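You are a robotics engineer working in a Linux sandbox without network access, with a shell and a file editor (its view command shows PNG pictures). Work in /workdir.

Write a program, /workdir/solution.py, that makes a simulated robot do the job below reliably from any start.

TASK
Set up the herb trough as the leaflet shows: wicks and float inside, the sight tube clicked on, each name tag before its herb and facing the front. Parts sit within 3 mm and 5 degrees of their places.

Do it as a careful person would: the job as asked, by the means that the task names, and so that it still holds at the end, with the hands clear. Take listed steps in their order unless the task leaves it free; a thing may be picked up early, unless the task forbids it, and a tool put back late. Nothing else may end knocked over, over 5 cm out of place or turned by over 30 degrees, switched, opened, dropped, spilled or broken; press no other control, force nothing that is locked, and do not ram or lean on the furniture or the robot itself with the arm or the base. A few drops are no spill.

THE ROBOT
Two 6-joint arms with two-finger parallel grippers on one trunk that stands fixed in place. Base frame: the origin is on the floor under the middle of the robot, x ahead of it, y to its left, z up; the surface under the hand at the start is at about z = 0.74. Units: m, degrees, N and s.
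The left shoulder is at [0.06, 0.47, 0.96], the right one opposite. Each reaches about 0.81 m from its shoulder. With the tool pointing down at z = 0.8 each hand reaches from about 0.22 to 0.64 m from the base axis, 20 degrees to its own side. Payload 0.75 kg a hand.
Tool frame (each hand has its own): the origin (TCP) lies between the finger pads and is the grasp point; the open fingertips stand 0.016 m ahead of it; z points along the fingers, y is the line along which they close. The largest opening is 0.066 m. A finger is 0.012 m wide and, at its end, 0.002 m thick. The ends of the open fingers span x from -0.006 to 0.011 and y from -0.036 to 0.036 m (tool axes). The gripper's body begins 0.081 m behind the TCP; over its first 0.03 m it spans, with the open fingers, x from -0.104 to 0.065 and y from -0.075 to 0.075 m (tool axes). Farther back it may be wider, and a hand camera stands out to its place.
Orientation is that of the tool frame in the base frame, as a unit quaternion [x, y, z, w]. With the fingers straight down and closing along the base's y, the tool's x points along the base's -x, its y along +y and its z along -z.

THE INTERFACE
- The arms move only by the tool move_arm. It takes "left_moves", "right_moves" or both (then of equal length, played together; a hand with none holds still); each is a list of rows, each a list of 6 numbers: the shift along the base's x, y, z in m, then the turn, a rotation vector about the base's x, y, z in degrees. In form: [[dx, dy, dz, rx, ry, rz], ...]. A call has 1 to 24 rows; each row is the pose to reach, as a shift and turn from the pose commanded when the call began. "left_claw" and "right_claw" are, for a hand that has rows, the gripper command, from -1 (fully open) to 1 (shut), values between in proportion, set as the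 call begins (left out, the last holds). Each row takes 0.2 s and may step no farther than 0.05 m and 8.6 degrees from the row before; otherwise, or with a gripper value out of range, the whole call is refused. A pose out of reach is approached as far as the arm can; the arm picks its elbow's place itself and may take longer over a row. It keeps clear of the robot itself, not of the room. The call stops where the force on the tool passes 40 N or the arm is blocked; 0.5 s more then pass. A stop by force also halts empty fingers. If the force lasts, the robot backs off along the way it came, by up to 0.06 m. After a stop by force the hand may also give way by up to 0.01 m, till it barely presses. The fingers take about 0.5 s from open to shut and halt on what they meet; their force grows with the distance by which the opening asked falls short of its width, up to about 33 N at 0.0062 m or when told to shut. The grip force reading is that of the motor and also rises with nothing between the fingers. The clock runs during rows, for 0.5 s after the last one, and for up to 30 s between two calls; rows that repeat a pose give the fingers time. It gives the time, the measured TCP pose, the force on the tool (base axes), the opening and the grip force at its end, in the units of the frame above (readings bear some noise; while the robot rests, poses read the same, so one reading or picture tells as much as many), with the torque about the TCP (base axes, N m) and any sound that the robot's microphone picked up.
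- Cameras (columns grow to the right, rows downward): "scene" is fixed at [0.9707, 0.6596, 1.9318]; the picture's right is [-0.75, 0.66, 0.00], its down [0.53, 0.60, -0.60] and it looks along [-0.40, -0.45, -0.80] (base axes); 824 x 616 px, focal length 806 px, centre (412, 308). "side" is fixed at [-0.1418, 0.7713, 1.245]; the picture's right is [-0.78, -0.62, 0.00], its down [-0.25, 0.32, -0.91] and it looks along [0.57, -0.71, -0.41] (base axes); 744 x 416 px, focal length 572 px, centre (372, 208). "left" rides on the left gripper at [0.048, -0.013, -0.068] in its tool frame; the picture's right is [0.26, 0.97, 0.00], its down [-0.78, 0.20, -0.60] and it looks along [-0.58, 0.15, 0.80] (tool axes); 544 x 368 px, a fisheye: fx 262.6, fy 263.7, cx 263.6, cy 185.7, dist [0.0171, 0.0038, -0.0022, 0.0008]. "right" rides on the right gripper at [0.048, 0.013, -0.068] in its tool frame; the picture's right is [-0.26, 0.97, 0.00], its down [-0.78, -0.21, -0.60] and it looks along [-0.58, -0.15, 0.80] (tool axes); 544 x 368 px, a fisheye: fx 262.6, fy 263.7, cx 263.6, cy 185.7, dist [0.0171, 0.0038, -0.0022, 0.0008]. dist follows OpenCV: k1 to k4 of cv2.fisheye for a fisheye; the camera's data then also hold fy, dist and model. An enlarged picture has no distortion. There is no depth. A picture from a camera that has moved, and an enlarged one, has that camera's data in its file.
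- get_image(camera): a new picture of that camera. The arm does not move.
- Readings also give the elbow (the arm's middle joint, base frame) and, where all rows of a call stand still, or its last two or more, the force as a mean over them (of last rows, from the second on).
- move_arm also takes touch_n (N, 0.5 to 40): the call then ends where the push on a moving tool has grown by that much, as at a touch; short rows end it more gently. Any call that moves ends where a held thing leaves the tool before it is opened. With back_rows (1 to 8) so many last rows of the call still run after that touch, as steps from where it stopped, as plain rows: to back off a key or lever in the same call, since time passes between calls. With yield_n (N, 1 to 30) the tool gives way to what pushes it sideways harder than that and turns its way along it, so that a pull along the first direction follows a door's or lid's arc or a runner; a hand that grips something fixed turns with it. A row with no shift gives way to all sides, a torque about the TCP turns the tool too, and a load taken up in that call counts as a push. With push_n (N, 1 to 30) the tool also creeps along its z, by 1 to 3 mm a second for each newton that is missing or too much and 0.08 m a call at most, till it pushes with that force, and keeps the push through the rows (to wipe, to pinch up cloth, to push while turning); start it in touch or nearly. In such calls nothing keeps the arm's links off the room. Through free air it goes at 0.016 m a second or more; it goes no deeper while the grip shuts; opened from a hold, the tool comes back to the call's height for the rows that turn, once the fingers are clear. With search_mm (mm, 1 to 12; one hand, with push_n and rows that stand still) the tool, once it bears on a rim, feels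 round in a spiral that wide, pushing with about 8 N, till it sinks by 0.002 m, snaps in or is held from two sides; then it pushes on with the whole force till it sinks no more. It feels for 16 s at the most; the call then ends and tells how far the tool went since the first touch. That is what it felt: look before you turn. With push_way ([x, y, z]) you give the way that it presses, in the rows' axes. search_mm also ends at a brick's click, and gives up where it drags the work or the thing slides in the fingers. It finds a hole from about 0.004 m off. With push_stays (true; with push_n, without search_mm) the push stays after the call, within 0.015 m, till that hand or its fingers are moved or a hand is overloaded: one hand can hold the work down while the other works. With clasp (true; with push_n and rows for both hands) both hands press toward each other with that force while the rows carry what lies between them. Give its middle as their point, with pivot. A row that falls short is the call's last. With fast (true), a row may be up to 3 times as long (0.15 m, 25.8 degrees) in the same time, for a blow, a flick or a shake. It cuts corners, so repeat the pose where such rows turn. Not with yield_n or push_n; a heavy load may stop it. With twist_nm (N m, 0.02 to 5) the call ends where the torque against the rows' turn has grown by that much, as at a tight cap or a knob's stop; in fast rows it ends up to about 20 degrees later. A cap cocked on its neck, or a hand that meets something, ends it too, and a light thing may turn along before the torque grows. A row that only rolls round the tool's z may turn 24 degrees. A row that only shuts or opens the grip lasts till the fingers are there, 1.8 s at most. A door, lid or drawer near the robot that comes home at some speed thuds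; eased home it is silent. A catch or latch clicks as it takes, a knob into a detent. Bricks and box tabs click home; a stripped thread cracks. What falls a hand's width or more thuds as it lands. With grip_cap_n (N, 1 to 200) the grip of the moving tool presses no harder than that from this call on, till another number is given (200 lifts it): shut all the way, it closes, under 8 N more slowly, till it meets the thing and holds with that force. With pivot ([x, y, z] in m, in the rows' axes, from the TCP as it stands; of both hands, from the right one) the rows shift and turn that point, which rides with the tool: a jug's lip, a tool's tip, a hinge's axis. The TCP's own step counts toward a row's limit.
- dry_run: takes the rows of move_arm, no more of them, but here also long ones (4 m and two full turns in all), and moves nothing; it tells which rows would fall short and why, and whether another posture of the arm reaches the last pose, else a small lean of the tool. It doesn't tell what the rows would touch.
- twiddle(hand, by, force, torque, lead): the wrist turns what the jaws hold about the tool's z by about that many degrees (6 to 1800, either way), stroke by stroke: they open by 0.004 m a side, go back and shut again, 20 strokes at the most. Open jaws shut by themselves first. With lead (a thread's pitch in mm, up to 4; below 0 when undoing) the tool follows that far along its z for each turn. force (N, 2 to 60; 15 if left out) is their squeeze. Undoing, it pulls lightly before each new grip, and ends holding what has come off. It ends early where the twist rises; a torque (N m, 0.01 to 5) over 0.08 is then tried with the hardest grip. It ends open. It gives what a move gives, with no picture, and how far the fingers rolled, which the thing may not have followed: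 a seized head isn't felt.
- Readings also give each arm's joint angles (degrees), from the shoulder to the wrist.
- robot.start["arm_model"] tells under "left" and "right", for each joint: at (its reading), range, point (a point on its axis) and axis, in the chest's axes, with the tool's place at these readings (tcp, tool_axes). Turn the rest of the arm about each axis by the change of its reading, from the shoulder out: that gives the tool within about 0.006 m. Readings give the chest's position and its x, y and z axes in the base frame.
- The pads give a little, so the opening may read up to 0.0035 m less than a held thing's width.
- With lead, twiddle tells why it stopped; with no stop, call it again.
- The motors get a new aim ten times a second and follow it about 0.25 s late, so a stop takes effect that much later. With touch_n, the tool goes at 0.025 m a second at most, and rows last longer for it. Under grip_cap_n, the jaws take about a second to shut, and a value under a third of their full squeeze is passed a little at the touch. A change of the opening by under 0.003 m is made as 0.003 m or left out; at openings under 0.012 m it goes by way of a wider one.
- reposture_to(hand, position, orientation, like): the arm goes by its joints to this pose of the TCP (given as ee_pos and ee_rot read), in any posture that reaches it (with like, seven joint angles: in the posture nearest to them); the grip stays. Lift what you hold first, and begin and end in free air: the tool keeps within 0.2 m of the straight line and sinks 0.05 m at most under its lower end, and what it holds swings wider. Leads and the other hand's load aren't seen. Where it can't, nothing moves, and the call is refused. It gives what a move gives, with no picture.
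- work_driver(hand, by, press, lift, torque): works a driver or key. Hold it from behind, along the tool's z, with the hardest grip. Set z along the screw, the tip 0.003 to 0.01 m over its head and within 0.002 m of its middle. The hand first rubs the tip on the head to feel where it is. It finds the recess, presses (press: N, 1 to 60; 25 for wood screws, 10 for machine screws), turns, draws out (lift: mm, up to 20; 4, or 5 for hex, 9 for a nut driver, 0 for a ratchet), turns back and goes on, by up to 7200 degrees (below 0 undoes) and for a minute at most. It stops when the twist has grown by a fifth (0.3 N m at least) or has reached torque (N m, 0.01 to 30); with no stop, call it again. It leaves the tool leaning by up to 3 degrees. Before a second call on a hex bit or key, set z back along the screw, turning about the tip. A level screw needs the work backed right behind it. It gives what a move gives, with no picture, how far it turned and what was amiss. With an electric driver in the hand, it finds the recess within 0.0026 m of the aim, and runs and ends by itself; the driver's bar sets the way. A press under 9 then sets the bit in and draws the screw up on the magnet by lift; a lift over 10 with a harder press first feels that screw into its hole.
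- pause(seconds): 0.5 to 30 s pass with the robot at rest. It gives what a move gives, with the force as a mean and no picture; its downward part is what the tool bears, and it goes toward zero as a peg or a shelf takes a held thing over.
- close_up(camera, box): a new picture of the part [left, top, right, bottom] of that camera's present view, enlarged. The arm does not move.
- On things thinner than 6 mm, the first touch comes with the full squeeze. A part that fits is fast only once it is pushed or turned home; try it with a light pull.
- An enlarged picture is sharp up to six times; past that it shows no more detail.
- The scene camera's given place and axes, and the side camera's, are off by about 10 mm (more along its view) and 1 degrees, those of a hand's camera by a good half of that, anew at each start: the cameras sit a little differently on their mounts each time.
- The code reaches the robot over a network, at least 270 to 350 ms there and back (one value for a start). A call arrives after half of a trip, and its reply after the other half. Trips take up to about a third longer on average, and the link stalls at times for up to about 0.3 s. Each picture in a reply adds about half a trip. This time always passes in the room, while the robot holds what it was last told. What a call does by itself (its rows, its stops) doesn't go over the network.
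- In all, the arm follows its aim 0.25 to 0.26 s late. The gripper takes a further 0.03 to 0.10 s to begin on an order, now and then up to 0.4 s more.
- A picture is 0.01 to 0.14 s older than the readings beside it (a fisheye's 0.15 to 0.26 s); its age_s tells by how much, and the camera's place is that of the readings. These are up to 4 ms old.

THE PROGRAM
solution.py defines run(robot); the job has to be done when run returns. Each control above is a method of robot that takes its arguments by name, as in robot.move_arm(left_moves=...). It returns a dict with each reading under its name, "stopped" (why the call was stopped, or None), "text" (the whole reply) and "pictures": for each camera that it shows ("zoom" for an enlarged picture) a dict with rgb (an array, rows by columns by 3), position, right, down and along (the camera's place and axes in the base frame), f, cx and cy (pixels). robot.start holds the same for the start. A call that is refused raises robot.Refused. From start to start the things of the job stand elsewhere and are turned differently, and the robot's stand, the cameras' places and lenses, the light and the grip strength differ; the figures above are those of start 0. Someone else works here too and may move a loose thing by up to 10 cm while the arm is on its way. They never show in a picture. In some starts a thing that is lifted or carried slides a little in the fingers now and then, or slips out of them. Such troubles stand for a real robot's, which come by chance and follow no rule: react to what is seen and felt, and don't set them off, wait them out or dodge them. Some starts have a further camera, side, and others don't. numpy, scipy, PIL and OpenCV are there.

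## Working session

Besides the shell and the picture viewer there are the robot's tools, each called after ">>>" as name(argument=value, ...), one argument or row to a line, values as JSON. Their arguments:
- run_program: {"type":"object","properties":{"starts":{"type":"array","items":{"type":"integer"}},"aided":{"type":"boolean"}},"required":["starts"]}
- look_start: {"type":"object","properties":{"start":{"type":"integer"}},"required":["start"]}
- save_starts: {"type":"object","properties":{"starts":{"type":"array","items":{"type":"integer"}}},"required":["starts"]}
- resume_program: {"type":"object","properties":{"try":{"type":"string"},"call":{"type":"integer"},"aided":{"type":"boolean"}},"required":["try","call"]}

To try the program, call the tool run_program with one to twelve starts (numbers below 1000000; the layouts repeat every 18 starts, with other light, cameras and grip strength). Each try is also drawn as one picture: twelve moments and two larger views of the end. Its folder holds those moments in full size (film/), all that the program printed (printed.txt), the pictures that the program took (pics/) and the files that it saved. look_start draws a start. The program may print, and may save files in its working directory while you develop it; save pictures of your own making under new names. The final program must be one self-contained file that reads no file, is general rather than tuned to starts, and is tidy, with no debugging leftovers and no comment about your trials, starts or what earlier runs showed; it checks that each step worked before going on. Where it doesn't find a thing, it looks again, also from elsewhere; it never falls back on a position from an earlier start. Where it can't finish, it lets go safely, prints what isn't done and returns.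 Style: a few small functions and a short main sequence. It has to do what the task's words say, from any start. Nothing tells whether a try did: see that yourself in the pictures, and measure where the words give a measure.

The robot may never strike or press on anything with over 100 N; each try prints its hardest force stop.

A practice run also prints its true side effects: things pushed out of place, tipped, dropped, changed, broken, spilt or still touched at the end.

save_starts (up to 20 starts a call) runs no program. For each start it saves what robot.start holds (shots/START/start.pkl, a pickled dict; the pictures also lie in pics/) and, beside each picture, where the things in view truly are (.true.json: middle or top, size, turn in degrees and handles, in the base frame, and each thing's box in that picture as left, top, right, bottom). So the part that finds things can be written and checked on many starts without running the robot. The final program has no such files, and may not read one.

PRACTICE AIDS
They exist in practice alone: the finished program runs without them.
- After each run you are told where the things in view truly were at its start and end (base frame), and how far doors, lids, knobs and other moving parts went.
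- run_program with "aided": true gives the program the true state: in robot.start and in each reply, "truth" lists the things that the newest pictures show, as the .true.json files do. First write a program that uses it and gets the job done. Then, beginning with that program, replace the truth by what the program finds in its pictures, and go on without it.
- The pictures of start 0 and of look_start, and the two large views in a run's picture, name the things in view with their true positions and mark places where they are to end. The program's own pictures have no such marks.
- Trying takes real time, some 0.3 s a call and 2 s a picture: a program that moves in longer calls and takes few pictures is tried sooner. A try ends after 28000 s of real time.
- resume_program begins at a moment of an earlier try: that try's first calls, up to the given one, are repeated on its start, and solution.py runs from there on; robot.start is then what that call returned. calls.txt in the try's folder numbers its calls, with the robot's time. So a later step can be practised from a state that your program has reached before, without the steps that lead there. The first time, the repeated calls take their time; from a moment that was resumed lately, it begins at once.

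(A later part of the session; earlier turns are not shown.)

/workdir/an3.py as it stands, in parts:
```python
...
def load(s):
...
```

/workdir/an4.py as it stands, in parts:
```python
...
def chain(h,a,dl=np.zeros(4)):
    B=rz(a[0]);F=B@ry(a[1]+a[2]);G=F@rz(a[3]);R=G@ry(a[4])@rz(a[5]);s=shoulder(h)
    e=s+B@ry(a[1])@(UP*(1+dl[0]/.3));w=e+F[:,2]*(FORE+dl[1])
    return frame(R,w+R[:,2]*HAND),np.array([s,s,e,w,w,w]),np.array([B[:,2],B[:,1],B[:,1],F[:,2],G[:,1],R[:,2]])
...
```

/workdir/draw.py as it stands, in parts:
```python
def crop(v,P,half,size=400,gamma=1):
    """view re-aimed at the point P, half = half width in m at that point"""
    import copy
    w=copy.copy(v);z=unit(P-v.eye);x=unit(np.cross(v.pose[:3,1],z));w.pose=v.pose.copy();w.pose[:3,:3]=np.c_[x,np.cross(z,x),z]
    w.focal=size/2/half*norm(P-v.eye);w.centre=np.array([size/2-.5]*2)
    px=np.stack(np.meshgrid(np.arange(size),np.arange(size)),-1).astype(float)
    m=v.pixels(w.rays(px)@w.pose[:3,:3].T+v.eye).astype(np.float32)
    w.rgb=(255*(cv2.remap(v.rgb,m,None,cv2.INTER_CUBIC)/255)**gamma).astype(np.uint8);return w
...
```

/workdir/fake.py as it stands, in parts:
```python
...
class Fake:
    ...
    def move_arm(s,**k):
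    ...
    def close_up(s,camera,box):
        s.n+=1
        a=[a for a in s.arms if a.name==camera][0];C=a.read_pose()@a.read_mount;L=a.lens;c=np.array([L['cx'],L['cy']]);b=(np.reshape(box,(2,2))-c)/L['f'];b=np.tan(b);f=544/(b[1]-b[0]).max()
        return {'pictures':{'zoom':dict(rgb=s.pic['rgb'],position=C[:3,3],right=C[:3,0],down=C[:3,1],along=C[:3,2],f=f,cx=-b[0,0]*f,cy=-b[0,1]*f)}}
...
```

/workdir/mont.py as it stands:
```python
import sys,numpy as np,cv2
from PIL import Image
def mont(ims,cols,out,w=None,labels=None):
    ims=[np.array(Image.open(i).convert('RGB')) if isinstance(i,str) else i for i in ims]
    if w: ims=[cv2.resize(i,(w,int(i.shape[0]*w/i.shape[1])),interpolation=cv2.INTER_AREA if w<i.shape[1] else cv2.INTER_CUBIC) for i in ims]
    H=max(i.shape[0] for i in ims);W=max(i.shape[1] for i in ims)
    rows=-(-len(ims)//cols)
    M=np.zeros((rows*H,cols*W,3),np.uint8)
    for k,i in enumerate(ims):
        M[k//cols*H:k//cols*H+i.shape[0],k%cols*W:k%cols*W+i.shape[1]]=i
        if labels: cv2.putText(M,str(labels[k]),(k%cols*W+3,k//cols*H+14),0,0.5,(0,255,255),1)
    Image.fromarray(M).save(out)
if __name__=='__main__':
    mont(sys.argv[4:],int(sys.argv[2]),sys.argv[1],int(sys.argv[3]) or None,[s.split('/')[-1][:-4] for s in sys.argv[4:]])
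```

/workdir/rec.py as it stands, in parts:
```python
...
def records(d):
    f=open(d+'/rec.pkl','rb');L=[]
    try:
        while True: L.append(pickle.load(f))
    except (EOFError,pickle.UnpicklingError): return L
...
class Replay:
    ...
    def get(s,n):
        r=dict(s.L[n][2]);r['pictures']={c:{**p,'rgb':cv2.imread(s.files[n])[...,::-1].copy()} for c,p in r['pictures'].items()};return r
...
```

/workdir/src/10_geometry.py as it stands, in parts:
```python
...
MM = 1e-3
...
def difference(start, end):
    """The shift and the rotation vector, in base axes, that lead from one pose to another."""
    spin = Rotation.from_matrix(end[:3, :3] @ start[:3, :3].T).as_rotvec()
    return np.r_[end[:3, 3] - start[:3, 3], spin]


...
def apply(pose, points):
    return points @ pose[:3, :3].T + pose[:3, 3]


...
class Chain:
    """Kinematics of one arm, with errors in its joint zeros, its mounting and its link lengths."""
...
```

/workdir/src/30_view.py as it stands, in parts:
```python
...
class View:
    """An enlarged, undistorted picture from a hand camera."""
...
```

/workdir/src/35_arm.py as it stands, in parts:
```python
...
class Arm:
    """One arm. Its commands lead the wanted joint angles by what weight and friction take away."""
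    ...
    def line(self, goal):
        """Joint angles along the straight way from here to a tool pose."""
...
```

```bash
cd /workdir && d=runs/008_start3/dbg; python3 mont.py v/a.png 4 360 $d/138_hold.jpg $d/141_hold.jpg $d/141_confirm.jpg $d/143_confirm.jpg $d/123_confirm.jpg $d/169_hold.jpg $d/176_confirm.jpg $d/154_confirm.jpg; sed -n 14,200p runs/008_start8/log.txt | grep -A22 'plan float' | cut -c1-100 | sed 's/  */ /g'; cat > rtext.py <<'E'
import sys
from rec import records
L=records(sys.argv[1])
for n in sys.argv[2:]: print(n,L[int(n)][0],{k:(v if 'moves' not in k else len(v)) for k,v in L[int(n)][1].items()},' / '.join(l for l in L[int(n)][2]['text'].split('\n') if not l.startswith(('left_','right_','chest','time_s'))))
E
python3 rtext.py runs/008_start3 172 219 226; python3 -c "
from rec import records
for s in(3,8):
  L=records(f'runs/008_start{s}');print([(n,k,e[2][k]) for n,e in enumerate(L) for k in e[2] if k not in L[1][2] and n])"
```

```text
#131 244s plan float 2.2 [('r', 4, -56, [0.465, -0.176, 0.748])] cpu 25
#134 253s confirm float 0.97 (0.4 0.6 0.0|-0.0 0.0 -0.1)
#139 261s grip gap 3.7 29.8
#141 263s hold float 0.00 (0.0 0.0 0.0|0.0 0.0 0.0)
#143 267s hold float 0.00 (0.0 0.0 0.0|0.0 0.0 0.0)
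#143 267s confirm trough 0.14 (-0.3 0.3 -0.0|0.0 -0.0 -0.0)
#145 270s hold float 0.00 (0.0 0.0 0.0|0.0 0.0 0.0)
#145 270s confirm trough 0.95 (0.1 0.8 -0.0|0.1 0.0 -0.7)
#148 274s above (-0.0 0.3 13.5|-0.2 0.2 -0.2) [ 1. 0. -1.] 
#149 276s down (1.9 0.8 7.8|-0.1 -0.1 0.0) [-1. -1. 3.] 
#150 277s down (1.9 0.6 -0.7|0.1 0.0 -0.1) [-1. -2. 2.] 
#154 283s confirm float 0.90 (0.4 -1.4 0.0|0.1 0.0 -0.0)
#154 283s plan deck 1.8 [('l', 28, -15, [0.443, -0.056, 0.801])] cpu 26
#158 295s confirm deck 0.99 (-0.1 0.3 0.0|0.1 -0.1 -0.0)
#162 302s grip gap 30.5 30.0
#162 302s plan sight tube 1.0 [('l', 22, 0, [0.527, 0.322, 0.772])] cpu 26
#164 306s confirm sight tube 0.93 (-0.6 -0.2 0.1|0.0 -0.0 -0.6)
#167 312s grip gap 20.8 30.3
#169 314s hold sight tube 0.96 (1.1 -0.6 -1.2|0.7 0.1 0.0)
#171 317s hold sight tube 0.48 (-0.1 0.1 -0.2|-0.0 -0.3 0.0)
#171 317s confirm deck 0.97 (-2.2 0.8 -0.3|-0.1 0.2 0.3)
#173 319s hold sight tube 0.47 (0.2 0.1 -0.2|-0.0 0.0 -0.0)
#173 319s confirm deck 0.99 (0.2 0.2 -0.2|-0.1 0.1 -0.0)
172 move_arm {'left_moves': 12} left joints allow a turn about the tool's z of: [200.0, -150.0]
219 move_arm {'left_moves': 8} left joints allow a turn about the tool's z of: [180.0, -170.0] / stops so far: 1, the hardest at 40 N / stopped in row 8 (left hand): the force on the tool passed its limit at 40 N (the readings are from after the stop); the commanded pose is now the measured one
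226 move_arm {'right_moves': 5} right joints allow a turn about the tool's z of: [160.0, -180.0] / stops so far: 1, the hardest at 40 N / stopped in row 5 (right hand): the held thing left the tool; the commanded pose is now the measured one
[(2, "right joints allow a turn about the tool's z of", [150.0, -190.0]), (4, '1.07 times; it has an f, cx and cy of its own', ''), (6, '1.07 times; it has an f, cx and cy of its own', ''), (8, '1.07 times; it has an f, cx and cy of its own', ''), (10, '1.07 times; it has an f, cx and cy of its own', ''), (12, '1.07 times; it has an f, cx and cy of its own', ''), (14, '1.07 times; it has an f, cx and cy of its own', ''), (16, '1.07 times; it has an f, cx and cy of its own', ''), (18, '1.07 times; it has an f, cx and cy of its own', ''), (20, '1.07 times; it has an f, cx and cy of its own', ''), (22, '1.07 times; it has an f, cx and cy of its own', ''), (24, '1.07 times; it has an f, cx and cy of its own', ''), (26, '1.07 times; it has an f, cx and cy of its own', ''), (28, '1.07 times; it has an f, cx and cy of its own', ''), (30, '1.07 times; it has an f, cx and cy of its own', ''), (32, "right joints allow a turn about the tool's z of", [140.0, -200.0]), (33, '1.07 times; it has an f, cx and cy of its own', ''), (34, "right joints allow a turn about the tool's z of", [100.0, -240.0]), (35, '1.07 times; it has an f, cx and cy of its own', ''), (36, "right joints allow a turn about the tool's z of", [150.0, -200.0]), (37, '1.07 times; it has an f, cx and cy of its own', ''), (38, "right joints allow a turn about the tool's z of", [180.0, -160.0]), (39, '1.07 times; it has an f, cx and cy of its own', ''), (40, "right joints allow a turn about the tool's z of", [170.0, -170.0]), (41, '1.07 times; it has an f, cx and cy of its own', ''),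 (42, "right joints allow a turn about the tool's z of", [100.0, -240.0]), (43, '1.07 times; it has an f, cx and cy of its own', ''), (44, "right joints allow a turn about the tool's z of", [160.0, -180.0]), (45, '1.07 times; it has an f, cx and cy of its own', ''), (46, "right joints allow a turn about the tool's z of", [120.0, -220.0]), (47, '1.07 times; it has an f, cx and cy of its own', ''), (48, "right joints allow a turn about the tool's z of", [220.0, -120.0]), (49, '1.07 times; it has an f, cx and cy of its own', ''), (50, "right joints allow a turn about the tool's z of", [120.0, -220.0]), (51, '1.07 times; it has an f, cx and cy of its own', ''), (52, "right joints allow a turn about the tool's z of", [180.0, -160.0]), (53, '1.07 times; it has an f, cx and cy of its own', ''), (54, "right joints allow a turn about the tool's z of", [220.0, -120.0]), (55, '1.07 times; it has an f, cx and cy of its own', ''), (56, "right joints allow a turn about the tool's z of", [70.0, -270.0]), (57, '1.07 times; it has an f, cx and cy of its own', ''), (58, "right joints allow a turn about the tool's z of", [160.0, -180.0]), (59, '1.07 times; it has an f, cx and cy of its own', ''), (60, "right joints allow a turn about the tool's z of", [150.0, -190.0]), (61, 'left_mean force', [-9.86, 3.95, 0.69]), (61, 'right_mean force', [2.18, -0.24, 0.19]), (62, '5.02 times; it has an f, cx and cy of its own', ''), (65, 'left_mean force', [-6.1, 2.05, 0.23]), (65, 'right_mean force', [1.58, -0.03, 0.4]), (67, '4.75 times; it has an f, cx and cy of its own', ''), (69, '1.07 times; it has an f, cx and cy of its own', ''), (71, '1.07 times; it has an f, cx and cy of its own', ''), (83, 'left_mean force', [4.35, -4.54, -0.36]), (83, 'right_mean force', [0.79, 0.18, 0.05]), (85, '4.67 times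; it has an f, cx and cy of its own', ''), (88, '5.15 times; it has an f, cx and cy of its own', ''), (94, 'left_mean force', [3.61, -6.53, -0.8]), (94, 'right_mean force', [0.37, -0.27, -0.09]), (96, '5.20 times; it has an f, cx and cy of its own', ''), (98, '1.07 times; it has an f, cx and cy of its own', ''), (100, '1.07 times; it has an f, cx and cy of its own', ''), (107, 'left_mean force', [5.73, -6.98, -0.61]), (107, 'right_mean force', [0.42, 0.01, 0.01]), (109, '4.87 times; it has an f, cx and cy of its own', ''), (111, 'left_mean force', [3.99, -1.71, 1.78]), (111, 'right_mean force', [0.08, 0.0, 0.28]), (112, "right joints allow a turn about the tool's z of", [200.0, -150.0]), (113, '4.91 times; it has an f, cx and cy of its own', ''), (114, "right joints allow a turn about the tool's z of", [190.0, -150.0]), (115, "right joints allow a turn about the tool's z of", [190.0, -150.0]), (116, "right joints allow a turn about the tool's z of", [190.0, -150.0]), (117, 'left_mean force', [1.45, -0.71, 0.84]), (117, 'right_mean force', [0.32, 1.1, -0.1]), (117, "right joints allow a turn about the tool's z of", [190.0, -150.0]), (118, "right joints allow a turn about the tool's z of", [190.0, -150.0]), (119, '4.97 times; it has an f, cx and cy of its own', ''), (120, 'left_mean force', [0.81, -0.58, 0.47]), (120, 'right_mean force', [-0.74, -0.7, 1.9]), (120, "right joints allow a turn about the tool's z of", [130.0, -210.0]), (121, '1.07 times; it has an f, cx and cy of its own', ''), (122, "right joints allow a turn about the tool's z of", [130.0, -210.0]), (123, '1.07 times; it has an f, cx and cy of its own', ''), (124, "right joints allow a turn about the tool's z of", [130.0, -210.0]), (125, "right joints allow a turn about the tool's z of", [130.0, -210.0]), (126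, "right joints allow a turn about the tool's z of", [130.0, -210.0]), (127, "right joints allow a turn about the tool's z of", [130.0, -210.0]), (128, 'left_mean force', [0.71, -0.49, 0.24]), (128, 'right_mean force', [-0.32, -0.58, -0.36]), (128, "right joints allow a turn about the tool's z of", [130.0, -210.0]), (129, "right joints allow a turn about the tool's z of", [130.0, -210.0]), (130, '4.61 times; it has an f, cx and cy of its own', ''), (131, 'left_mean force', [0.43, -0.21, 0.06]), (131, 'right_mean force', [4.18, 2.54, 2.21]), (131, "right joints allow a turn about the tool's z of", [160.0, -190.0]), (133, 'left_mean force', [-9.12, 3.61, 0.85]), (133, 'right_mean force', [3.54, 1.96, 1.53]), (134, '2.78 times; it has an f, cx and cy of its own', ''), (136, 'left_mean force', [-2.97, 1.06, 3.48]), (136, 'right_mean force', [2.98, 1.69, 0.95]), (138, '1.82 times; it has an f, cx and cy of its own', ''), (140, 'left_mean force', [-1.07, 1.69, 1.86]), (140, 'right_mean force', [2.07, 0.98, 0.12]), (141, '1.07 times; it has an f, cx and cy of its own', ''), (143, '1.07 times; it has an f, cx and cy of its own', ''), (150, 'left_mean force', [-0.76, 1.38, -0.39]), (150, 'right_mean force', [1.26, 1.02, 0.23]), (152, '3.85 times; it has an f, cx and cy of its own', ''), (154, '1.01 times; it has an f, cx and cy of its own', ''), (158, 'left_mean force', [6.89, -3.38, -0.65]), (158, 'right_mean force', [-0.95, 0.49, -0.21]), (160, '4.58 times; it has an f, cx and cy of its own', ''), (163, 'left_mean force', [0.98, 0.43, 4.38]), (163, 'right_mean force', [-0.41, 0.25, -0.19]), (165, '3.52 times; it has an f, cx and cy of its own', ''), (167, '1.07 times; it has an f, cx and cy of its own', ''), (169, '1.07 times; it has an f, cx and cy of its own', ''), (174, 'left_mean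 force', [-1.47, -0.08, 1.18]), (174, 'right_mean force', [-0.44, 0.48, 0.02]), (176, '4.67 times; it has an f, cx and cy of its own', ''), (177, 'left_mean force', [4.84, -0.93, 2.02]), (177, 'right_mean force', [-0.21, 0.26, -0.42]), (178, "right joints allow a turn about the tool's z of", [160.0, -180.0]), (179, '1.94 times; it has an f, cx and cy of its own', ''), (180, "right joints allow a turn about the tool's z of", [160.0, -180.0]), (181, 'left_mean force', [3.81, -0.94, 1.12]), (181, 'right_mean force', [-0.5, 0.19, 3.27]), (181, "right joints allow a turn about the tool's z of", [160.0, -180.0]), (182, "right joints allow a turn about the tool's z of", [160.0, -180.0]), (183, '1.24 times; it has an f, cx and cy of its own', ''), (184, "right joints allow a turn about the tool's z of", [190.0, -150.0]), (185, 'left_mean force', [2.38, -1.09, 0.53]), (185, 'right_mean force', [-3.59, -8.38, 0.25]), (185, "right joints allow a turn about the tool's z of", [190.0, -150.0]), (186, '1.07 times; it has an f, cx and cy of its own', ''), (187, "right joints allow a turn about the tool's z of", [190.0, -150.0]), (188, '1.07 times; it has an f, cx and cy of its own', ''), (189, "right joints allow a turn about the tool's z of", [190.0, -150.0]), (190, "right joints allow a turn about the tool's z of", [190.0, -150.0]), (191, "right joints allow a turn about the tool's z of", [190.0, -150.0]), (192, "right joints allow a turn about the tool's z of", [190.0, -150.0]), (193, "right joints allow a turn about the tool's z of", [190.0, -150.0]), (194, "right joints allow a turn about the tool's z of", [190.0, -150.0]), (195, "right joints allow a turn about the tool's z of", [190.0, -150.0]), (196, "right joints allow a turn about the tool's z of", [190.0, -150.0]), (197, "right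 joints allow a turn about the tool's z of", [190.0, -150.0]), (198, "right joints allow a turn about the tool's z of", [190.0, -150.0]), (199, 'left_mean force', [1.5, -0.51, -0.03]), (199, 'right_mean force', [-0.21, -0.29, -0.45]), (199, "right joints allow a turn about the tool's z of", [190.0, -150.0]), (200, "right joints allow a turn about the tool's z of", [190.0, -150.0]), (201, '1.95 times; it has an f, cx and cy of its own', ''), (202, 'left_mean force', [0.92, -0.21, -0.44]), (202, 'right_mean force', [4.42, 1.71, 1.68]), (202, "right joints allow a turn about the tool's z of", [160.0, -190.0]), (205, '1.68 times; it has an f, cx and cy of its own', ''), (210, 'left_mean force', [1.97, -4.44, 1.36]), (210, 'right_mean force', [2.38, 0.83, 0.77]), (212, '1.16 times; it has an f, cx and cy of its own', ''), (214, '1.07 times; it has an f, cx and cy of its own', ''), (216, '1.07 times; it has an f, cx and cy of its own', ''), (219, 'stops so far', '1, the hardest at 40 N'), (219, 'stopped in row 8 (left hand)', 'the force on the tool passed its limit at 40 N (the readings are from after the stop); the commanded pose is now the measured one'), (220, 'left_mean force', [-0.8, -0.71, -3.82]), (220, 'right_mean force', [1.12, -0.05, 0.39]), (220, 'stops so far', '1, the hardest at 40 N'), (221, "right joints allow a turn about the tool's z of", [160.0, -180.0]), (221, 'stops so far', '1, the hardest at 40 N'), (222, '1.96 times; it has an f, cx and cy of its own', ''), (223, "right joints allow a turn about the tool's z of", [160.0, -180.0]), (223, 'stops so far', '1, the hardest at 40 N'), (224, "right joints allow a turn about the tool's z of", [160.0, -180.0]), (224, 'stops so far', '1, the hardest at 40 N'), (225, 'left_mean force', [0.56, -0.36, -2.55]), (225,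 'right_mean force', [2.71, 1.82, 5.86]), (225, "right joints allow a turn about the tool's z of", [160.0, -180.0]), (225, 'stops so far', '1, the hardest at 40 N'), (226, "right joints allow a turn about the tool's z of", [160.0, -180.0]), (226, 'stops so far', '1, the hardest at 40 N'), (226, 'stopped in row 5 (right hand)', 'the held thing left the tool; the commanded pose is now the measured one')]
[(2, "right joints allow a turn about the tool's z of", [150.0, -190.0]), (4, '1.07 times; it has an f, cx and cy of its own', ''), (6, '1.07 times; it has an f, cx and cy of its own', ''), (8, '1.07 times; it has an f, cx and cy of its own', ''), (10, '1.07 times; it has an f, cx and cy of its own', ''), (12, '1.07 times; it has an f, cx and cy of its own', ''), (14, '1.07 times; it has an f, cx and cy of its own', ''), (16, '1.07 times; it has an f, cx and cy of its own', ''), (18, '1.07 times; it has an f, cx and cy of its own', ''), (20, '1.07 times; it has an f, cx and cy of its own', ''), (22, '1.07 times; it has an f, cx and cy of its own', ''), (24, '1.07 times; it has an f, cx and cy of its own', ''), (26, '1.07 times; it has an f, cx and cy of its own', ''), (28, '1.07 times; it has an f, cx and cy of its own', ''), (30, '1.07 times; it has an f, cx and cy of its own', ''), (32, "right joints allow a turn about the tool's z of", [140.0, -200.0]), (33, '1.07 times; it has an f, cx and cy of its own', ''), (34, "right joints allow a turn about the tool's z of", [100.0, -240.0]), (35, '1.07 times; it has an f, cx and cy of its own', ''), (36, "right joints allow a turn about the tool's z of", [150.0, -200.0]), (37, '1.07 times; it has an f, cx and cy of its own', ''), (38, "right joints allow a turn about the tool's z of", [180.0, -160.0]), (39, '1.07 times; it has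 an f, cx and cy of its own', ''), (40, "right joints allow a turn about the tool's z of", [170.0, -170.0]), (41, '1.07 times; it has an f, cx and cy of its own', ''), (42, "right joints allow a turn about the tool's z of", [100.0, -240.0]), (43, '1.07 times; it has an f, cx and cy of its own', ''), (44, "right joints allow a turn about the tool's z of", [160.0, -180.0]), (45, '1.07 times; it has an f, cx and cy of its own', ''), (46, "right joints allow a turn about the tool's z of", [120.0, -220.0]), (47, '1.07 times; it has an f, cx and cy of its own', ''), (48, "right joints allow a turn about the tool's z of", [220.0, -120.0]), (49, '1.07 times; it has an f, cx and cy of its own', ''), (50, "righ< truncated 503 characters >of its own', ''), (58, "right joints allow a turn about the tool's z of", [160.0, -180.0]), (59, '1.07 times; it has an f, cx and cy of its own', ''), (60, "right joints allow a turn about the tool's z of", [150.0, -190.0]), (61, 'left_mean force', [-11.54, 8.56, 0.82]), (61, 'right_mean force', [1.98, -0.06, 0.04]), (62, '4.69 times; it has an f, cx and cy of its own', ''), (67, 'left_mean force', [7.16, -5.15, -0.22]), (67, 'right_mean force', [1.56, -0.13, -0.15]), (69, '4.02 times; it has an f, cx and cy of its own', ''), (71, '1.07 times; it has an f, cx and cy of its own', ''), (73, '1.07 times; it has an f, cx and cy of its own', ''), (84, 'left_mean force', [-1.36, 1.76, 0.31]), (84, 'right_mean force', [0.75, 0.03, -0.11]), (86, '4.00 times; it has an f, cx and cy of its own', ''), (87, 'left_mean force', [3.8, -1.95, 1.81]), (87, 'right_mean force', [0.56, -0.4, -0.12]), (88, "right joints allow a turn about the tool's z of", [230.0, -120.0]), (89, '5.17 times; it has an f, cx and cy of its own', ''), (90, "right joints allow a turn about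 the tool's z of", [230.0, -120.0]), (91, "right joints allow a turn about the tool's z of", [220.0, -120.0]), (92, "right joints allow a turn about the tool's z of", [230.0, -120.0]), (93, 'left_mean force', [2.67, -1.57, 0.47]), (93, 'right_mean force', [1.56, 3.43, -0.16]), (93, "right joints allow a turn about the tool's z of", [230.0, -120.0]), (94, "right joints allow a turn about the tool's z of", [230.0, -120.0]), (95, '5.04 times; it has an f, cx and cy of its own', ''), (96, "right joints allow a turn about the tool's z of", [320.0, -30.0]), (97, '1.07 times; it has an f, cx and cy of its own', ''), (98, "right joints allow a turn about the tool's z of", [310.0, -30.0]), (99, '1.07 times; it has an f, cx and cy of its own', ''), (100, "right joints allow a turn about the tool's z of", [320.0, -30.0]), (101, "right joints allow a turn about the tool's z of", [320.0, -30.0]), (102, "right joints allow a turn about the tool's z of", [310.0, -30.0]), (103, "right joints allow a turn about the tool's z of", [310.0, -30.0]), (104, "right joints allow a turn about the tool's z of", [310.0, -30.0]), (105, 'left_mean force', [1.1, -1.01, 0.06]), (105, 'right_mean force', [-4.94, -5.6, 0.65]), (105, "right joints allow a turn about the tool's z of", [310.0, -30.0]), (106, "right joints allow a turn about the tool's z of", [320.0, -30.0]), (107, '4.83 times; it has an f, cx and cy of its own', ''), (108, "right joints allow a turn about the tool's z of", [150.0, -190.0]), (109, "right joints allow a turn about the tool's z of", [110.0, -230.0]), (110, '5.04 times; it has an f, cx and cy of its own', ''), (111, "right joints allow a turn about the tool's z of", [110.0, -230.0]), (112, "right joints allow a turn about the tool's z of", [120.0, -230.0]), (113, "right joints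 allow a turn about the tool's z of", [110.0, -230.0]), (114, "right joints allow a turn about the tool's z of", [110.0, -230.0]), (115, "right joints allow a turn about the tool's z of", [110.0, -230.0]), (116, "right joints allow a turn about the tool's z of", [110.0, -230.0]), (117, 'left_mean force', [0.79, -0.62, 0.05]), (117, 'right_mean force', [1.47, 2.69, -0.68]), (117, "right joints allow a turn about the tool's z of", [110.0, -230.0]), (118, "right joints allow a turn about the tool's z of", [110.0, -230.0]), (119, '4.80 times; it has an f, cx and cy of its own', ''), (120, "right joints allow a turn about the tool's z of", [130.0, -210.0]), (121, '1.07 times; it has an f, cx and cy of its own', ''), (122, "right joints allow a turn about the tool's z of", [130.0, -210.0]), (123, '1.07 times; it has an f, cx and cy of its own', ''), (124, "right joints allow a turn about the tool's z of", [130.0, -210.0]), (125, "right joints allow a turn about the tool's z of", [130.0, -210.0]), (126, "right joints allow a turn about the tool's z of", [130.0, -210.0]), (127, "right joints allow a turn about the tool's z of", [130.0, -210.0]), (128, "right joints allow a turn about the tool's z of", [130.0, -210.0]), (129, 'left_mean force', [0.58, -0.24, 0.09]), (129, 'right_mean force', [-1.55, -1.04, -1.09]), (129, "right joints allow a turn about the tool's z of", [130.0, -210.0]), (130, "right joints allow a turn about the tool's z of", [130.0, -210.0]), (131, '4.76 times; it has an f, cx and cy of its own', ''), (132, "right joints allow a turn about the tool's z of", [260.0, -90.0]), (133, "right joints allow a turn about the tool's z of", [310.0, -30.0]), (134, '5.12 times; it has an f, cx and cy of its own', ''), (135, "right joints allow a turn about the tool's z of",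 [310.0, -40.0]), (136, "right joints allow a turn about the tool's z of", [310.0, -40.0]), (137, "right joints allow a turn about the tool's z of", [310.0, -40.0]), (138, "right joints allow a turn about the tool's z of", [310.0, -40.0]), (139, 'left_mean force', [0.41, -0.37, 0.02]), (139, 'right_mean force', [-2.57, -6.17, 0.95]), (139, "right joints allow a turn about the tool's z of", [310.0, -40.0]), (140, "right joints allow a turn about the tool's z of", [310.0, -30.0]), (141, '5.22 times; it has an f, cx and cy of its own', ''), (142, "right joints allow a turn about the tool's z of", [240.0, -100.0]), (143, '1.07 times; it has an f, cx and cy of its own', ''), (144, "right joints allow a turn about the tool's z of", [230.0, -110.0]), (145, '1.07 times; it has an f, cx and cy of its own', ''), (146, "right joints allow a turn about the tool's z of", [230.0, -110.0]), (147, "right joints allow a turn about the tool's z of", [230.0, -110.0]), (148, "right joints allow a turn about the tool's z of", [230.0, -110.0]), (149, "right joints allow a turn about the tool's z of", [230.0, -110.0]), (150, "right joints allow a turn about the tool's z of", [230.0, -120.0]), (151, "right joints allow a turn about the tool's z of", [230.0, -120.0]), (152, 'left_mean force', [0.01, -0.17, -0.29]), (152, 'right_mean force', [1.49, 1.13, -0.91]), (152, "right joints allow a turn about the tool's z of", [230.0, -120.0]), (153, "right joints allow a turn about the tool's z of", [240.0, -100.0]), (154, '5.09 times; it has an f, cx and cy of its own', ''), (155, "right joints allow a turn about the tool's z of", [160.0, -180.0]), (156, 'left_mean force', [-0.09, -0.19, -0.2]), (156, 'right_mean force', [4.07, 1.77, 1.82]), (156, "right joints allow a turn about the tool's z of", [160.0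, -190.0]), (157, 'left_mean force', [-3.94, 3.35, 1.66]), (157, 'right_mean force', [0.02, 0.22, -0.63]), (158, '0.97 times; it has an f, cx and cy of its own', ''), (162, 'left_mean force', [4.15, -3.42, -0.48]), (162, 'right_mean force', [0.34, 0.03, 0.01]), (164, '4.57 times; it has an f, cx and cy of its own', ''), (167, 'left_mean force', [-3.53, 1.71, 3.18]), (167, 'right_mean force', [0.27, 0.06, -0.18]), (169, '3.62 times; it has an f, cx and cy of its own', ''), (171, '1.07 times; it has an f, cx and cy of its own', ''), (173, '1.07 times; it has an f, cx and cy of its own', ''), (181, 'left_mean force', [3.85, -0.71, 0.03]), (181, 'right_mean force', [0.12, 0.17, -0.23]), (183, '4.73 times; it has an f, cx and cy of its own', ''), (184, 'left_mean force', [4.08, -1.53, 1.71]), (184, 'right_mean force', [0.17, -0.13, -0.3]), (185, "right joints allow a turn about the tool's z of", [180.0, -160.0]), (186, '1.78 times; it has an f, cx and cy of its own', ''), (187, "right joints allow a turn about the tool's z of", [180.0, -160.0]), (188, "right joints allow a turn about the tool's z of", [180.0, -160.0]), (189, 'left_mean force', [3.15, -1.05, 0.83]), (189, 'right_mean force', [-1.5, -0.15, 0.27]), (189, "right joints allow a turn about the tool's z of", [180.0, -160.0]), (190, "right joints allow a turn about the tool's z of", [180.0, -160.0]), (191, '1.27 times; it has an f, cx and cy of its own', ''), (192, "right joints allow a turn about the tool's z of", [110.0, -240.0]), (193, '1.07 times; it has an f, cx and cy of its own', ''), (194, "right joints allow a turn about the tool's z of", [110.0, -230.0]), (195, '1.07 times; it has an f, cx and cy of its own', ''), (196, "right joints allow a turn about the tool's z of", [110.0, -240.0]), (197, "right joints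 allow a turn about the tool's z of", [110.0, -230.0]), (198, "right joints allow a turn about the tool's z of", [110.0, -230.0]), (199, "right joints allow a turn about the tool's z of", [110.0, -240.0]), (200, "right joints allow a turn about the tool's z of", [110.0, -240.0]), (201, "right joints allow a turn about the tool's z of", [110.0, -240.0]), (202, 'left_mean force', [1.62, -0.47, 0.18]), (202, 'right_mean force', [-1.49, -3.09, 0.2]), (202, "right joints allow a turn about the tool's z of", [110.0, -240.0]), (203, "right joints allow a turn about the tool's z of", [110.0, -230.0]), (204, '1.66 times; it has an f, cx and cy of its own', ''), (205, 'left_mean force', [1.16, -0.51, -0.16]), (205, 'right_mean force', [4.29, 2.22, 2.15]), (205, "right joints allow a turn about the tool's z of", [160.0, -190.0]), (207, '1.77 times; it has an f, cx and cy of its own', ''), (209, 'left_mean force', [-1.49, 1.71, 3.85]), (209, 'right_mean force', [2.87, 1.92, 0.84]), (211, '1.22 times; it has an f, cx and cy of its own', ''), (212, 'left_mean force', [4.18, -3.21, -3.54]), (212, 'right_mean force', [2.23, 1.4, 0.8]), (213, '1.07 times; it has an f, cx and cy of its own', ''), (215, '1.07 times; it has an f, cx and cy of its own', ''), (225, 'stops so far', '1, the hardest at 43 N'), (225, 'stopped in row 7 (left hand)', 'the force on the tool passed its limit at 43 N (the readings are from after the stop); the commanded pose is now the measured one'), (226, 'left_mean force', [-0.09, -1.0, -3.4]), (226, 'right_mean force', [1.73, 0.85, 0.89]), (226, 'stops so far', '1, the hardest at 43 N'), (227, 'left_mean force', [0.46, -0.55, -2.76]), (227, 'right_mean force', [1.23, -0.32, 2.39]), (227, "right joints allow a turn about the tool's z of", [150.0, -190.0]), (227, 'stops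 so far', '1, the hardest at 43 N'), (228, '1.80 times; it has an f, cx and cy of its own', ''), (229, "right joints allow a turn about the tool's z of", [150.0, -190.0]), (229, 'stops so far', '1, the hardest at 43 N'), (230, 'left_mean force', [0.83, -0.87, -2.4]), (230, 'right_mean force', [1.94, 0.84, 5.54]), (230, "right joints allow a turn about the tool's z of", [150.0, -190.0]), (230, 'stops so far', '1, the hardest at 43 N'), (231, "right joints allow a turn about the tool's z of", [150.0, -190.0]), (231, 'stops so far', '1, the hardest at 43 N'), (232, '1.26 times; it has an f, cx and cy of its own', ''), (233, "right joints allow a turn about the tool's z of", [110.0, -230.0]), (233, 'stops so far', '1, the hardest at 43 N'), (234, '1.07 times; it has an f, cx and cy of its own', ''), (235, "right joints allow a turn about the tool's z of", [110.0, -240.0]), (235, 'stops so far', '1, the hardest at 43 N'), (236, '1.07 times; it has an f, cx and cy of its own', ''), (237, "right joints allow a turn about the tool's z of", [110.0, -240.0]), (237, 'stops so far', '1, the hardest at 43 N'), (238, "right joints allow a turn about the tool's z of", [110.0, -230.0]), (238, 'stops so far', '1, the hardest at 43 N'), (239, "right joints allow a turn about the tool's z of", [110.0, -230.0]), (239, 'stops so far', '1, the hardest at 43 N'), (240, 'left_mean force', [0.95, -0.54, -1.07]), (240, 'right_mean force', [-1.72, -3.88, -0.68]), (240, "right joints allow a turn about the tool's z of", [110.0, -230.0]), (240, 'stops so far', '1, the hardest at 43 N'), (241, "right joints allow a turn about the tool's z of", [110.0, -230.0]), (241, 'stops so far', '1, the hardest at 43 N'), (242, '1.71 times; it has an f, cx and cy of its own', ''), (243, 'left_mean force', [0.87,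 -0.54, -0.54]), (243, 'right_mean force', [4.48, 2.23, 1.96]), (243, "right joints allow a turn about the tool's z of", [160.0, -190.0]), (243, 'stops so far', '1, the hardest at 43 N'), (244, "right joints allow a turn about the tool's z of", [170.0, -170.0]), (244, 'stops so far', '1, the hardest at 43 N'), (245, '1.71 times; it has an f, cx and cy of its own', ''), (246, "right joints allow a turn about the tool's z of", [170.0, -170.0]), (246, 'stops so far', '1, the hardest at 43 N'), (247, "right joints allow a turn about the tool's z of", [170.0, -170.0]), (247, 'stops so far', '1, the hardest at 43 N'), (248, "right joints allow a turn about the tool's z of", [170.0, -170.0]), (248, 'stops so far', '1, the hardest at 43 N'), (249, 'left_mean force', [0.53, -0.49, -0.2]), (249, 'right_mean force', [-0.2, 0.25, 0.0]), (249, "right joints allow a turn about the tool's z of", [170.0, -170.0]), (249, 'stops so far', '1, the hardest at 43 N'), (250, "right joints allow a turn about the tool's z of", [170.0, -170.0]), (250, 'stops so far', '1, the hardest at 43 N'), (251, '1.26 times; it has an f, cx and cy of its own', ''), (252, "right joints allow a turn about the tool's z of", [110.0, -230.0]), (252, 'stops so far', '1, the hardest at 43 N'), (253, "right joints allow a turn about the tool's z of", [110.0, -230.0]), (253, 'stops so far', '1, the hardest at 43 N'), (254, '1.07 times; it has an f, cx and cy of its own', ''), (255, "right joints allow a turn about the tool's z of", [110.0, -230.0]), (255, 'stops so far', '1, the hardest at 43 N'), (256, '1.07 times; it has an f, cx and cy of its own', ''), (257, "right joints allow a turn about the tool's z of", [110.0, -230.0]), (257, 'stops so far', '1, the hardest at 43 N'), (258, "right joints allow a turn about the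 tool's z of", [110.0, -230.0]), (258, 'stops so far', '1, the hardest at 43 N'), (259, "right joints allow a turn about the tool's z of", [110.0, -230.0]), (259, 'stops so far', '1, the hardest at 43 N'), (260, "right joints allow a turn about the tool's z of", [110.0, -230.0]), (260, 'stops so far', '1, the hardest at 43 N'), (261, "right joints allow a turn about the tool's z of", [110.0, -230.0]), (261, 'stops so far', '1, the hardest at 43 N'), (262, "right joints allow a turn about the tool's z of", [110.0, -230.0]), (262, 'stops so far', '1, the hardest at 43 N'), (263, "right joints allow a turn about the tool's z of", [110.0, -230.0]), (263, 'stops so far', '1, the hardest at 43 N'), (264, 'left_mean force', [0.32, -0.59, -0.09]), (264, 'right_mean force', [2.55, 3.77, -1.1]), (264, "right joints allow a turn about the tool's z of", [110.0, -230.0]), (264, 'stops so far', '1, the hardest at 43 N'), (265, "right joints allow a turn about the tool's z of", [110.0, -230.0]), (265, 'stops so far', '1, the hardest at 43 N'), (266, '1.76 times; it has an f, cx and cy of its own', ''), (267, 'left_mean force', [0.46, 0.25, -0.1]), (267, 'right_mean force', [4.06, 2.01, 1.87]), (267, "right joints allow a turn about the tool's z of", [160.0, -190.0]), (267, 'stops so far', '1, the hardest at 43 N')]
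```

View /workdir/v/a.png

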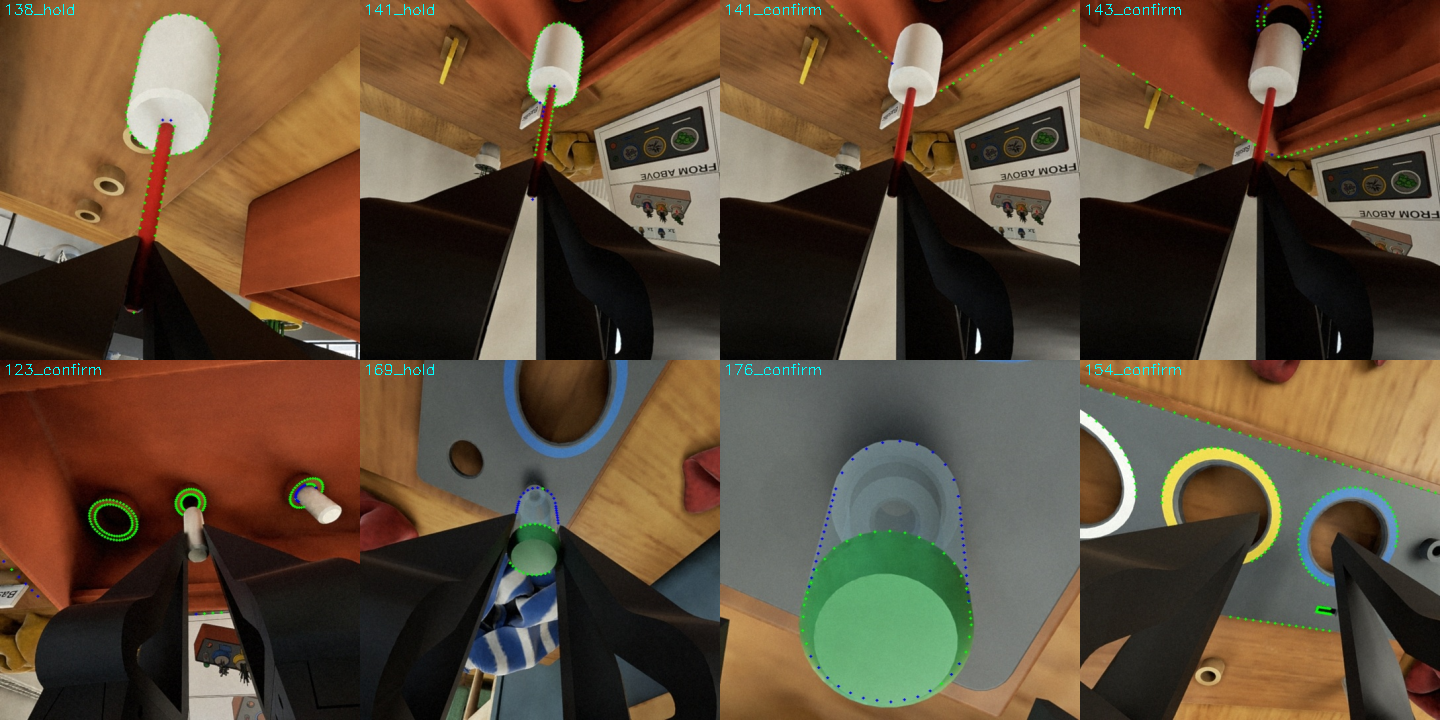

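```bash
cd /workdir && cat >> off.py <<'E'
def load_views(d,ns):
    R=Replay(d);arms=[Arm(R,n) for n in('left','right')];V={}
    for a,(c,m,rm) in zip(arms,pickle.load(open(d+'/cal.pkl','rb'))): a.chain=Chain(a.shoulder);a.chain.__dict__=c;a.mount=m;a.read_mount=rm
    for n,(name,k,r) in enumerate(R.L):
        for a in arms:
            if a.name+'_moves' in k: a.reading=r
            if k.get('camera')==a.name and n in ns: g=R.get(n);V[n]=View(a,g['pictures']['zoom']);V[n].truth=g.get('truth');V[n].box=k['box'];V[n].arm_tool=a.tool
    return [V[n] for n in ns]
E
cat > /tmp/q.py <<'E'
import sys;sys.path.insert(0,'/workdir')
from off import *
V=load_views('runs/008_start3',[138,141,143]);ims=[]
for P,h in (([2,0,16],.012),([52,0,67],.025)):
  for v in V:
    w=crop(v,apply(v.tool,np.array(P)*MM),h,300,.6);cv2.line(w.rgb,(0,150),(300,150),(0,255,0));cv2.line(w.rgb,(150,0),(150,300),(0,255,0));ims.append(w.rgb)
for v in V: print(v.box,v.focal,v.centre,difference(v.tool,v.arm_tool)*1000,[(t['name'],t['centre'],t.get('tilt')) for t in v.truth if t['name'] in('gauge float','herb trough')])
mont(ims,3,'v/a.png')
E
python3 /tmp/q.py
```

```text
[165, 0, 395, 229] 478.8 [226.1 451.3] [ 1.11  0.23 -0.06 -0.4   0.78  0.57] [('herb trough', [0.436, -0.015, 0.777], 0), ('gauge float', [0.465, 0.254, 0.821], 0)]
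[88, 0, 438, 350] 281.3 [272.7 294.4] [ 0.11  0.1   0.01 -0.15  0.14  0.15] [('herb trough', [0.436, -0.015, 0.777], 0), ('gauge float', [0.452, -0.133, 0.872], 1)]
[88, 0, 438, 350] 281.3 [272.7 294.4] [ 0.37  0.21  0.25 -1.03  0.17 -0.52] [('herb trough', [0.436, -0.015, 0.777], 0), ('gauge float', [0.452, -0.133, 0.815], 2)]
```

View /workdir/v/a.png

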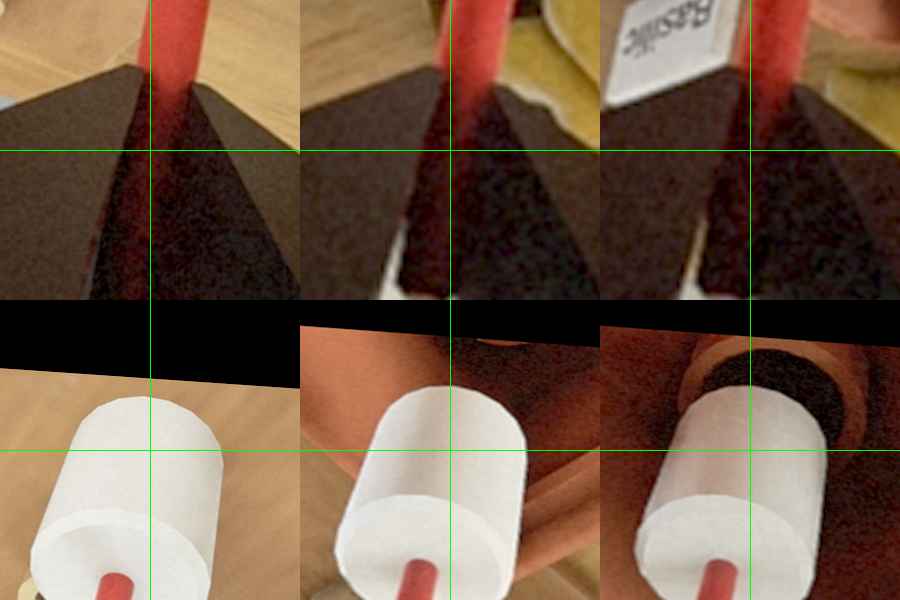

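```bash
cd /workdir && cat > solution.py <<'E'
def run(robot):
    def mv(tag,rows,**k):
        r=robot.move_arm(left_moves=rows,**k)
        print(tag,r['time_s'],r['left_ee_pos'],r['left_contact_force'],r['left_finger_gap'],r['stopped'],'|',' / '.join(l for l in r['text'].split('\n') if not l.startswith(('left_','right_','chest','time_s','left joints'))),flush=True)
    def tr():
        r=robot.close_up(camera='left',box=[88,0,438,350]);print([(t['name'][:8],t['centre']) for t in r['truth'] if t['name'] in('sight tube','trough deck')])
    Z=[0]*6
    mv('still',[Z]);tr()
    mv('down',[[0,0,-.005*k,0,0,0] for k in(1,2,3)]);tr()
    mv('push8',[Z]*8,push_n=8,push_way=[0,0,-1]);tr()
    mv('still',[Z]*2)
    mv('push30',[Z]*15,push_n=30,push_way=[0,0,-1]);tr()
    mv('still',[Z]*2)
    mv('open',[Z]*4,left_claw=-0.1);tr()
    mv('up',[[0,0,.01*k,0,0,0] for k in(1,2,3)]);tr()
E
```

```text
(no output)
```

>>> resume_program(
  try="008_start3",
  call=170,
  aided=true,
)

```text
start 3: the program ran to its end; ended at 345 s after 14 calls; force stops 0; side effects: herb deck is still touched; picture: runs/009_start3/film.png
truly, at the start (base frame, m): herb trough middle [0.437, -0.016, 0.777], turned -92.0 degrees; trough deck middle [0.413, 0.368, 0.768], turned 4.0 degrees; basil pot middle [0.548, -0.483, 0.797], turned -158.0 degrees; basil name tag middle [0.513, -0.262, 0.769], turned -88.0 degrees; wick stick middle [0.24, 0.077, 0.761], turned -113.0 degrees; chives pot middle [0.293, -0.01, 0.797], turned -57.0 degrees; chives name tag middle [0.408, -0.265, 0.769], turned -88.0 degrees; wick stick middle [0.346, 0.151, 0.761], turned -4.0 degrees; sage pot middle [0.29, -0.406, 0.806], turned 160.0 degrees; sage name tag middle [0.303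, -0.268, 0.769], turned -88.0 degrees; wick stick middle [0.583, 0.283, 0.77], turned -93.0 degrees; gauge float middle [0.465, 0.254, 0.793], turned -141.0 degrees; sight tube middle [0.542, 0.246, 0.774], turned 94.0 degrees; herb pot board middle [0.41, -0.325, 0.752], turned -88.0 degrees; trough deck board middle [0.417, 0.313, 0.752], turned -86.0 degrees; herb trough leaflet middle [0.715, -0.03, 0.873], turned -89.0 degrees
truly, at the end (base frame, m): herb trough middle [0.434, -0.014, 0.777], turned -92.0 degrees; trough deck middle [0.404, 0.353, 0.768], turned 11.0 degrees; basil pot middle [0.548, -0.483, 0.797], turned -158.0 degrees; basil name tag middle [0.513, -0.262, 0.769], turned -88.0 degrees; wick stick middle [0.446, -0.075, 0.766], turned 165.0 degrees; chives pot middle [0.293, -0.01, 0.797], turned -57.0 degrees; chives name tag middle [0.408, -0.265, 0.769], turned -88.0 degrees; wick stick middle [0.449, 0.005, 0.766], turned -34.0 degrees; sage pot middle [0.29, -0.406, 0.806], turned 160.0 degrees; sage name tag middle [0.303, -0.268, 0.769], turned -88.0 degrees; wick stick middle [0.452, 0.086, 0.766], turned -92.0 degrees; gauge float middle [0.452, -0.133, 0.789], turned -47.0 degrees; sight tube middle [0.591, 0.417, 0.765], turned 147.0 degrees; trough deck board middle [0.415, 0.312, 0.752], turned -86.0 degrees; striped cloth middle [0.69, 0.448, 0.762], its own corners [[0.602, 0.458, 0.741], [0.621, 0.507, 0.741], [0.639, 0.518, 0.741], [0.771, 0.411, 0.753]], 22% lying open; red sock middle [0.661, 0.281, 0.759], its own corners (two of the hem, then the upper outer ends) [[0.705, 0.321, 0.745], [0.644, 0.247, 0.742], [0.674, 0.225, 0.742], [0.617, 0.235, 0.742]], the middle of its top edge [0.66, 0.32, 0.765], 36% lying open
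still 327.6 [0.532, 0.3981, 0.8356] [5.9, -0.9, -0.5] 0.021 None | 
[('trough d', [0.413, 0.369, 0.768]), ('sight tu', [0.53, 0.399, 0.816])]
down 329.6 [0.5335, 0.3978, 0.8284] [2.1, 0.2, 2.9] 0.021 None | 
[('trough d', [0.413, 0.369, 0.768]), ('sight tu', [0.532, 0.399, 0.807])]
push8 332.5 [0.537, 0.3973, 0.8238] [2.6, -0.1, 9.3] 0.021 None | 
[('trough d', [0.413, 0.369, 0.772]), ('sight tu', [0.535, 0.399, 0.804])]
still 334.4 [0.5373, 0.3972, 0.8236] [2.5, 0.0, 9.6] 0.021 None | 
push30 338.4 [0.5576, 0.4011, 0.7941] [3.0, 2.6, 24.5] 0.0199 None | 
[('trough d', [0.417, 0.366, 0.806]), ('sight tu', [0.553, 0.402, 0.782])]
still 340.2 [0.5577, 0.401, 0.7924] [6.0, 1.5, 22.9] 0.0199 None | 
open 342.1 [0.5482, 0.4005, 0.7781] [2.6, 0.6, 16.8] 0.0357 None | 
[('trough d', [0.418, 0.365, 0.804]), ('sight tu', [0.591, 0.417, 0.765])]
up 344.1 [0.5354, 0.4017, 0.7882] [7.9, 0.7, 3.9] 0.0357 None | 
[('trough d', [0.404, 0.353, 0.768]), ('sight tu', [0.591, 0.417, 0.765])]
```

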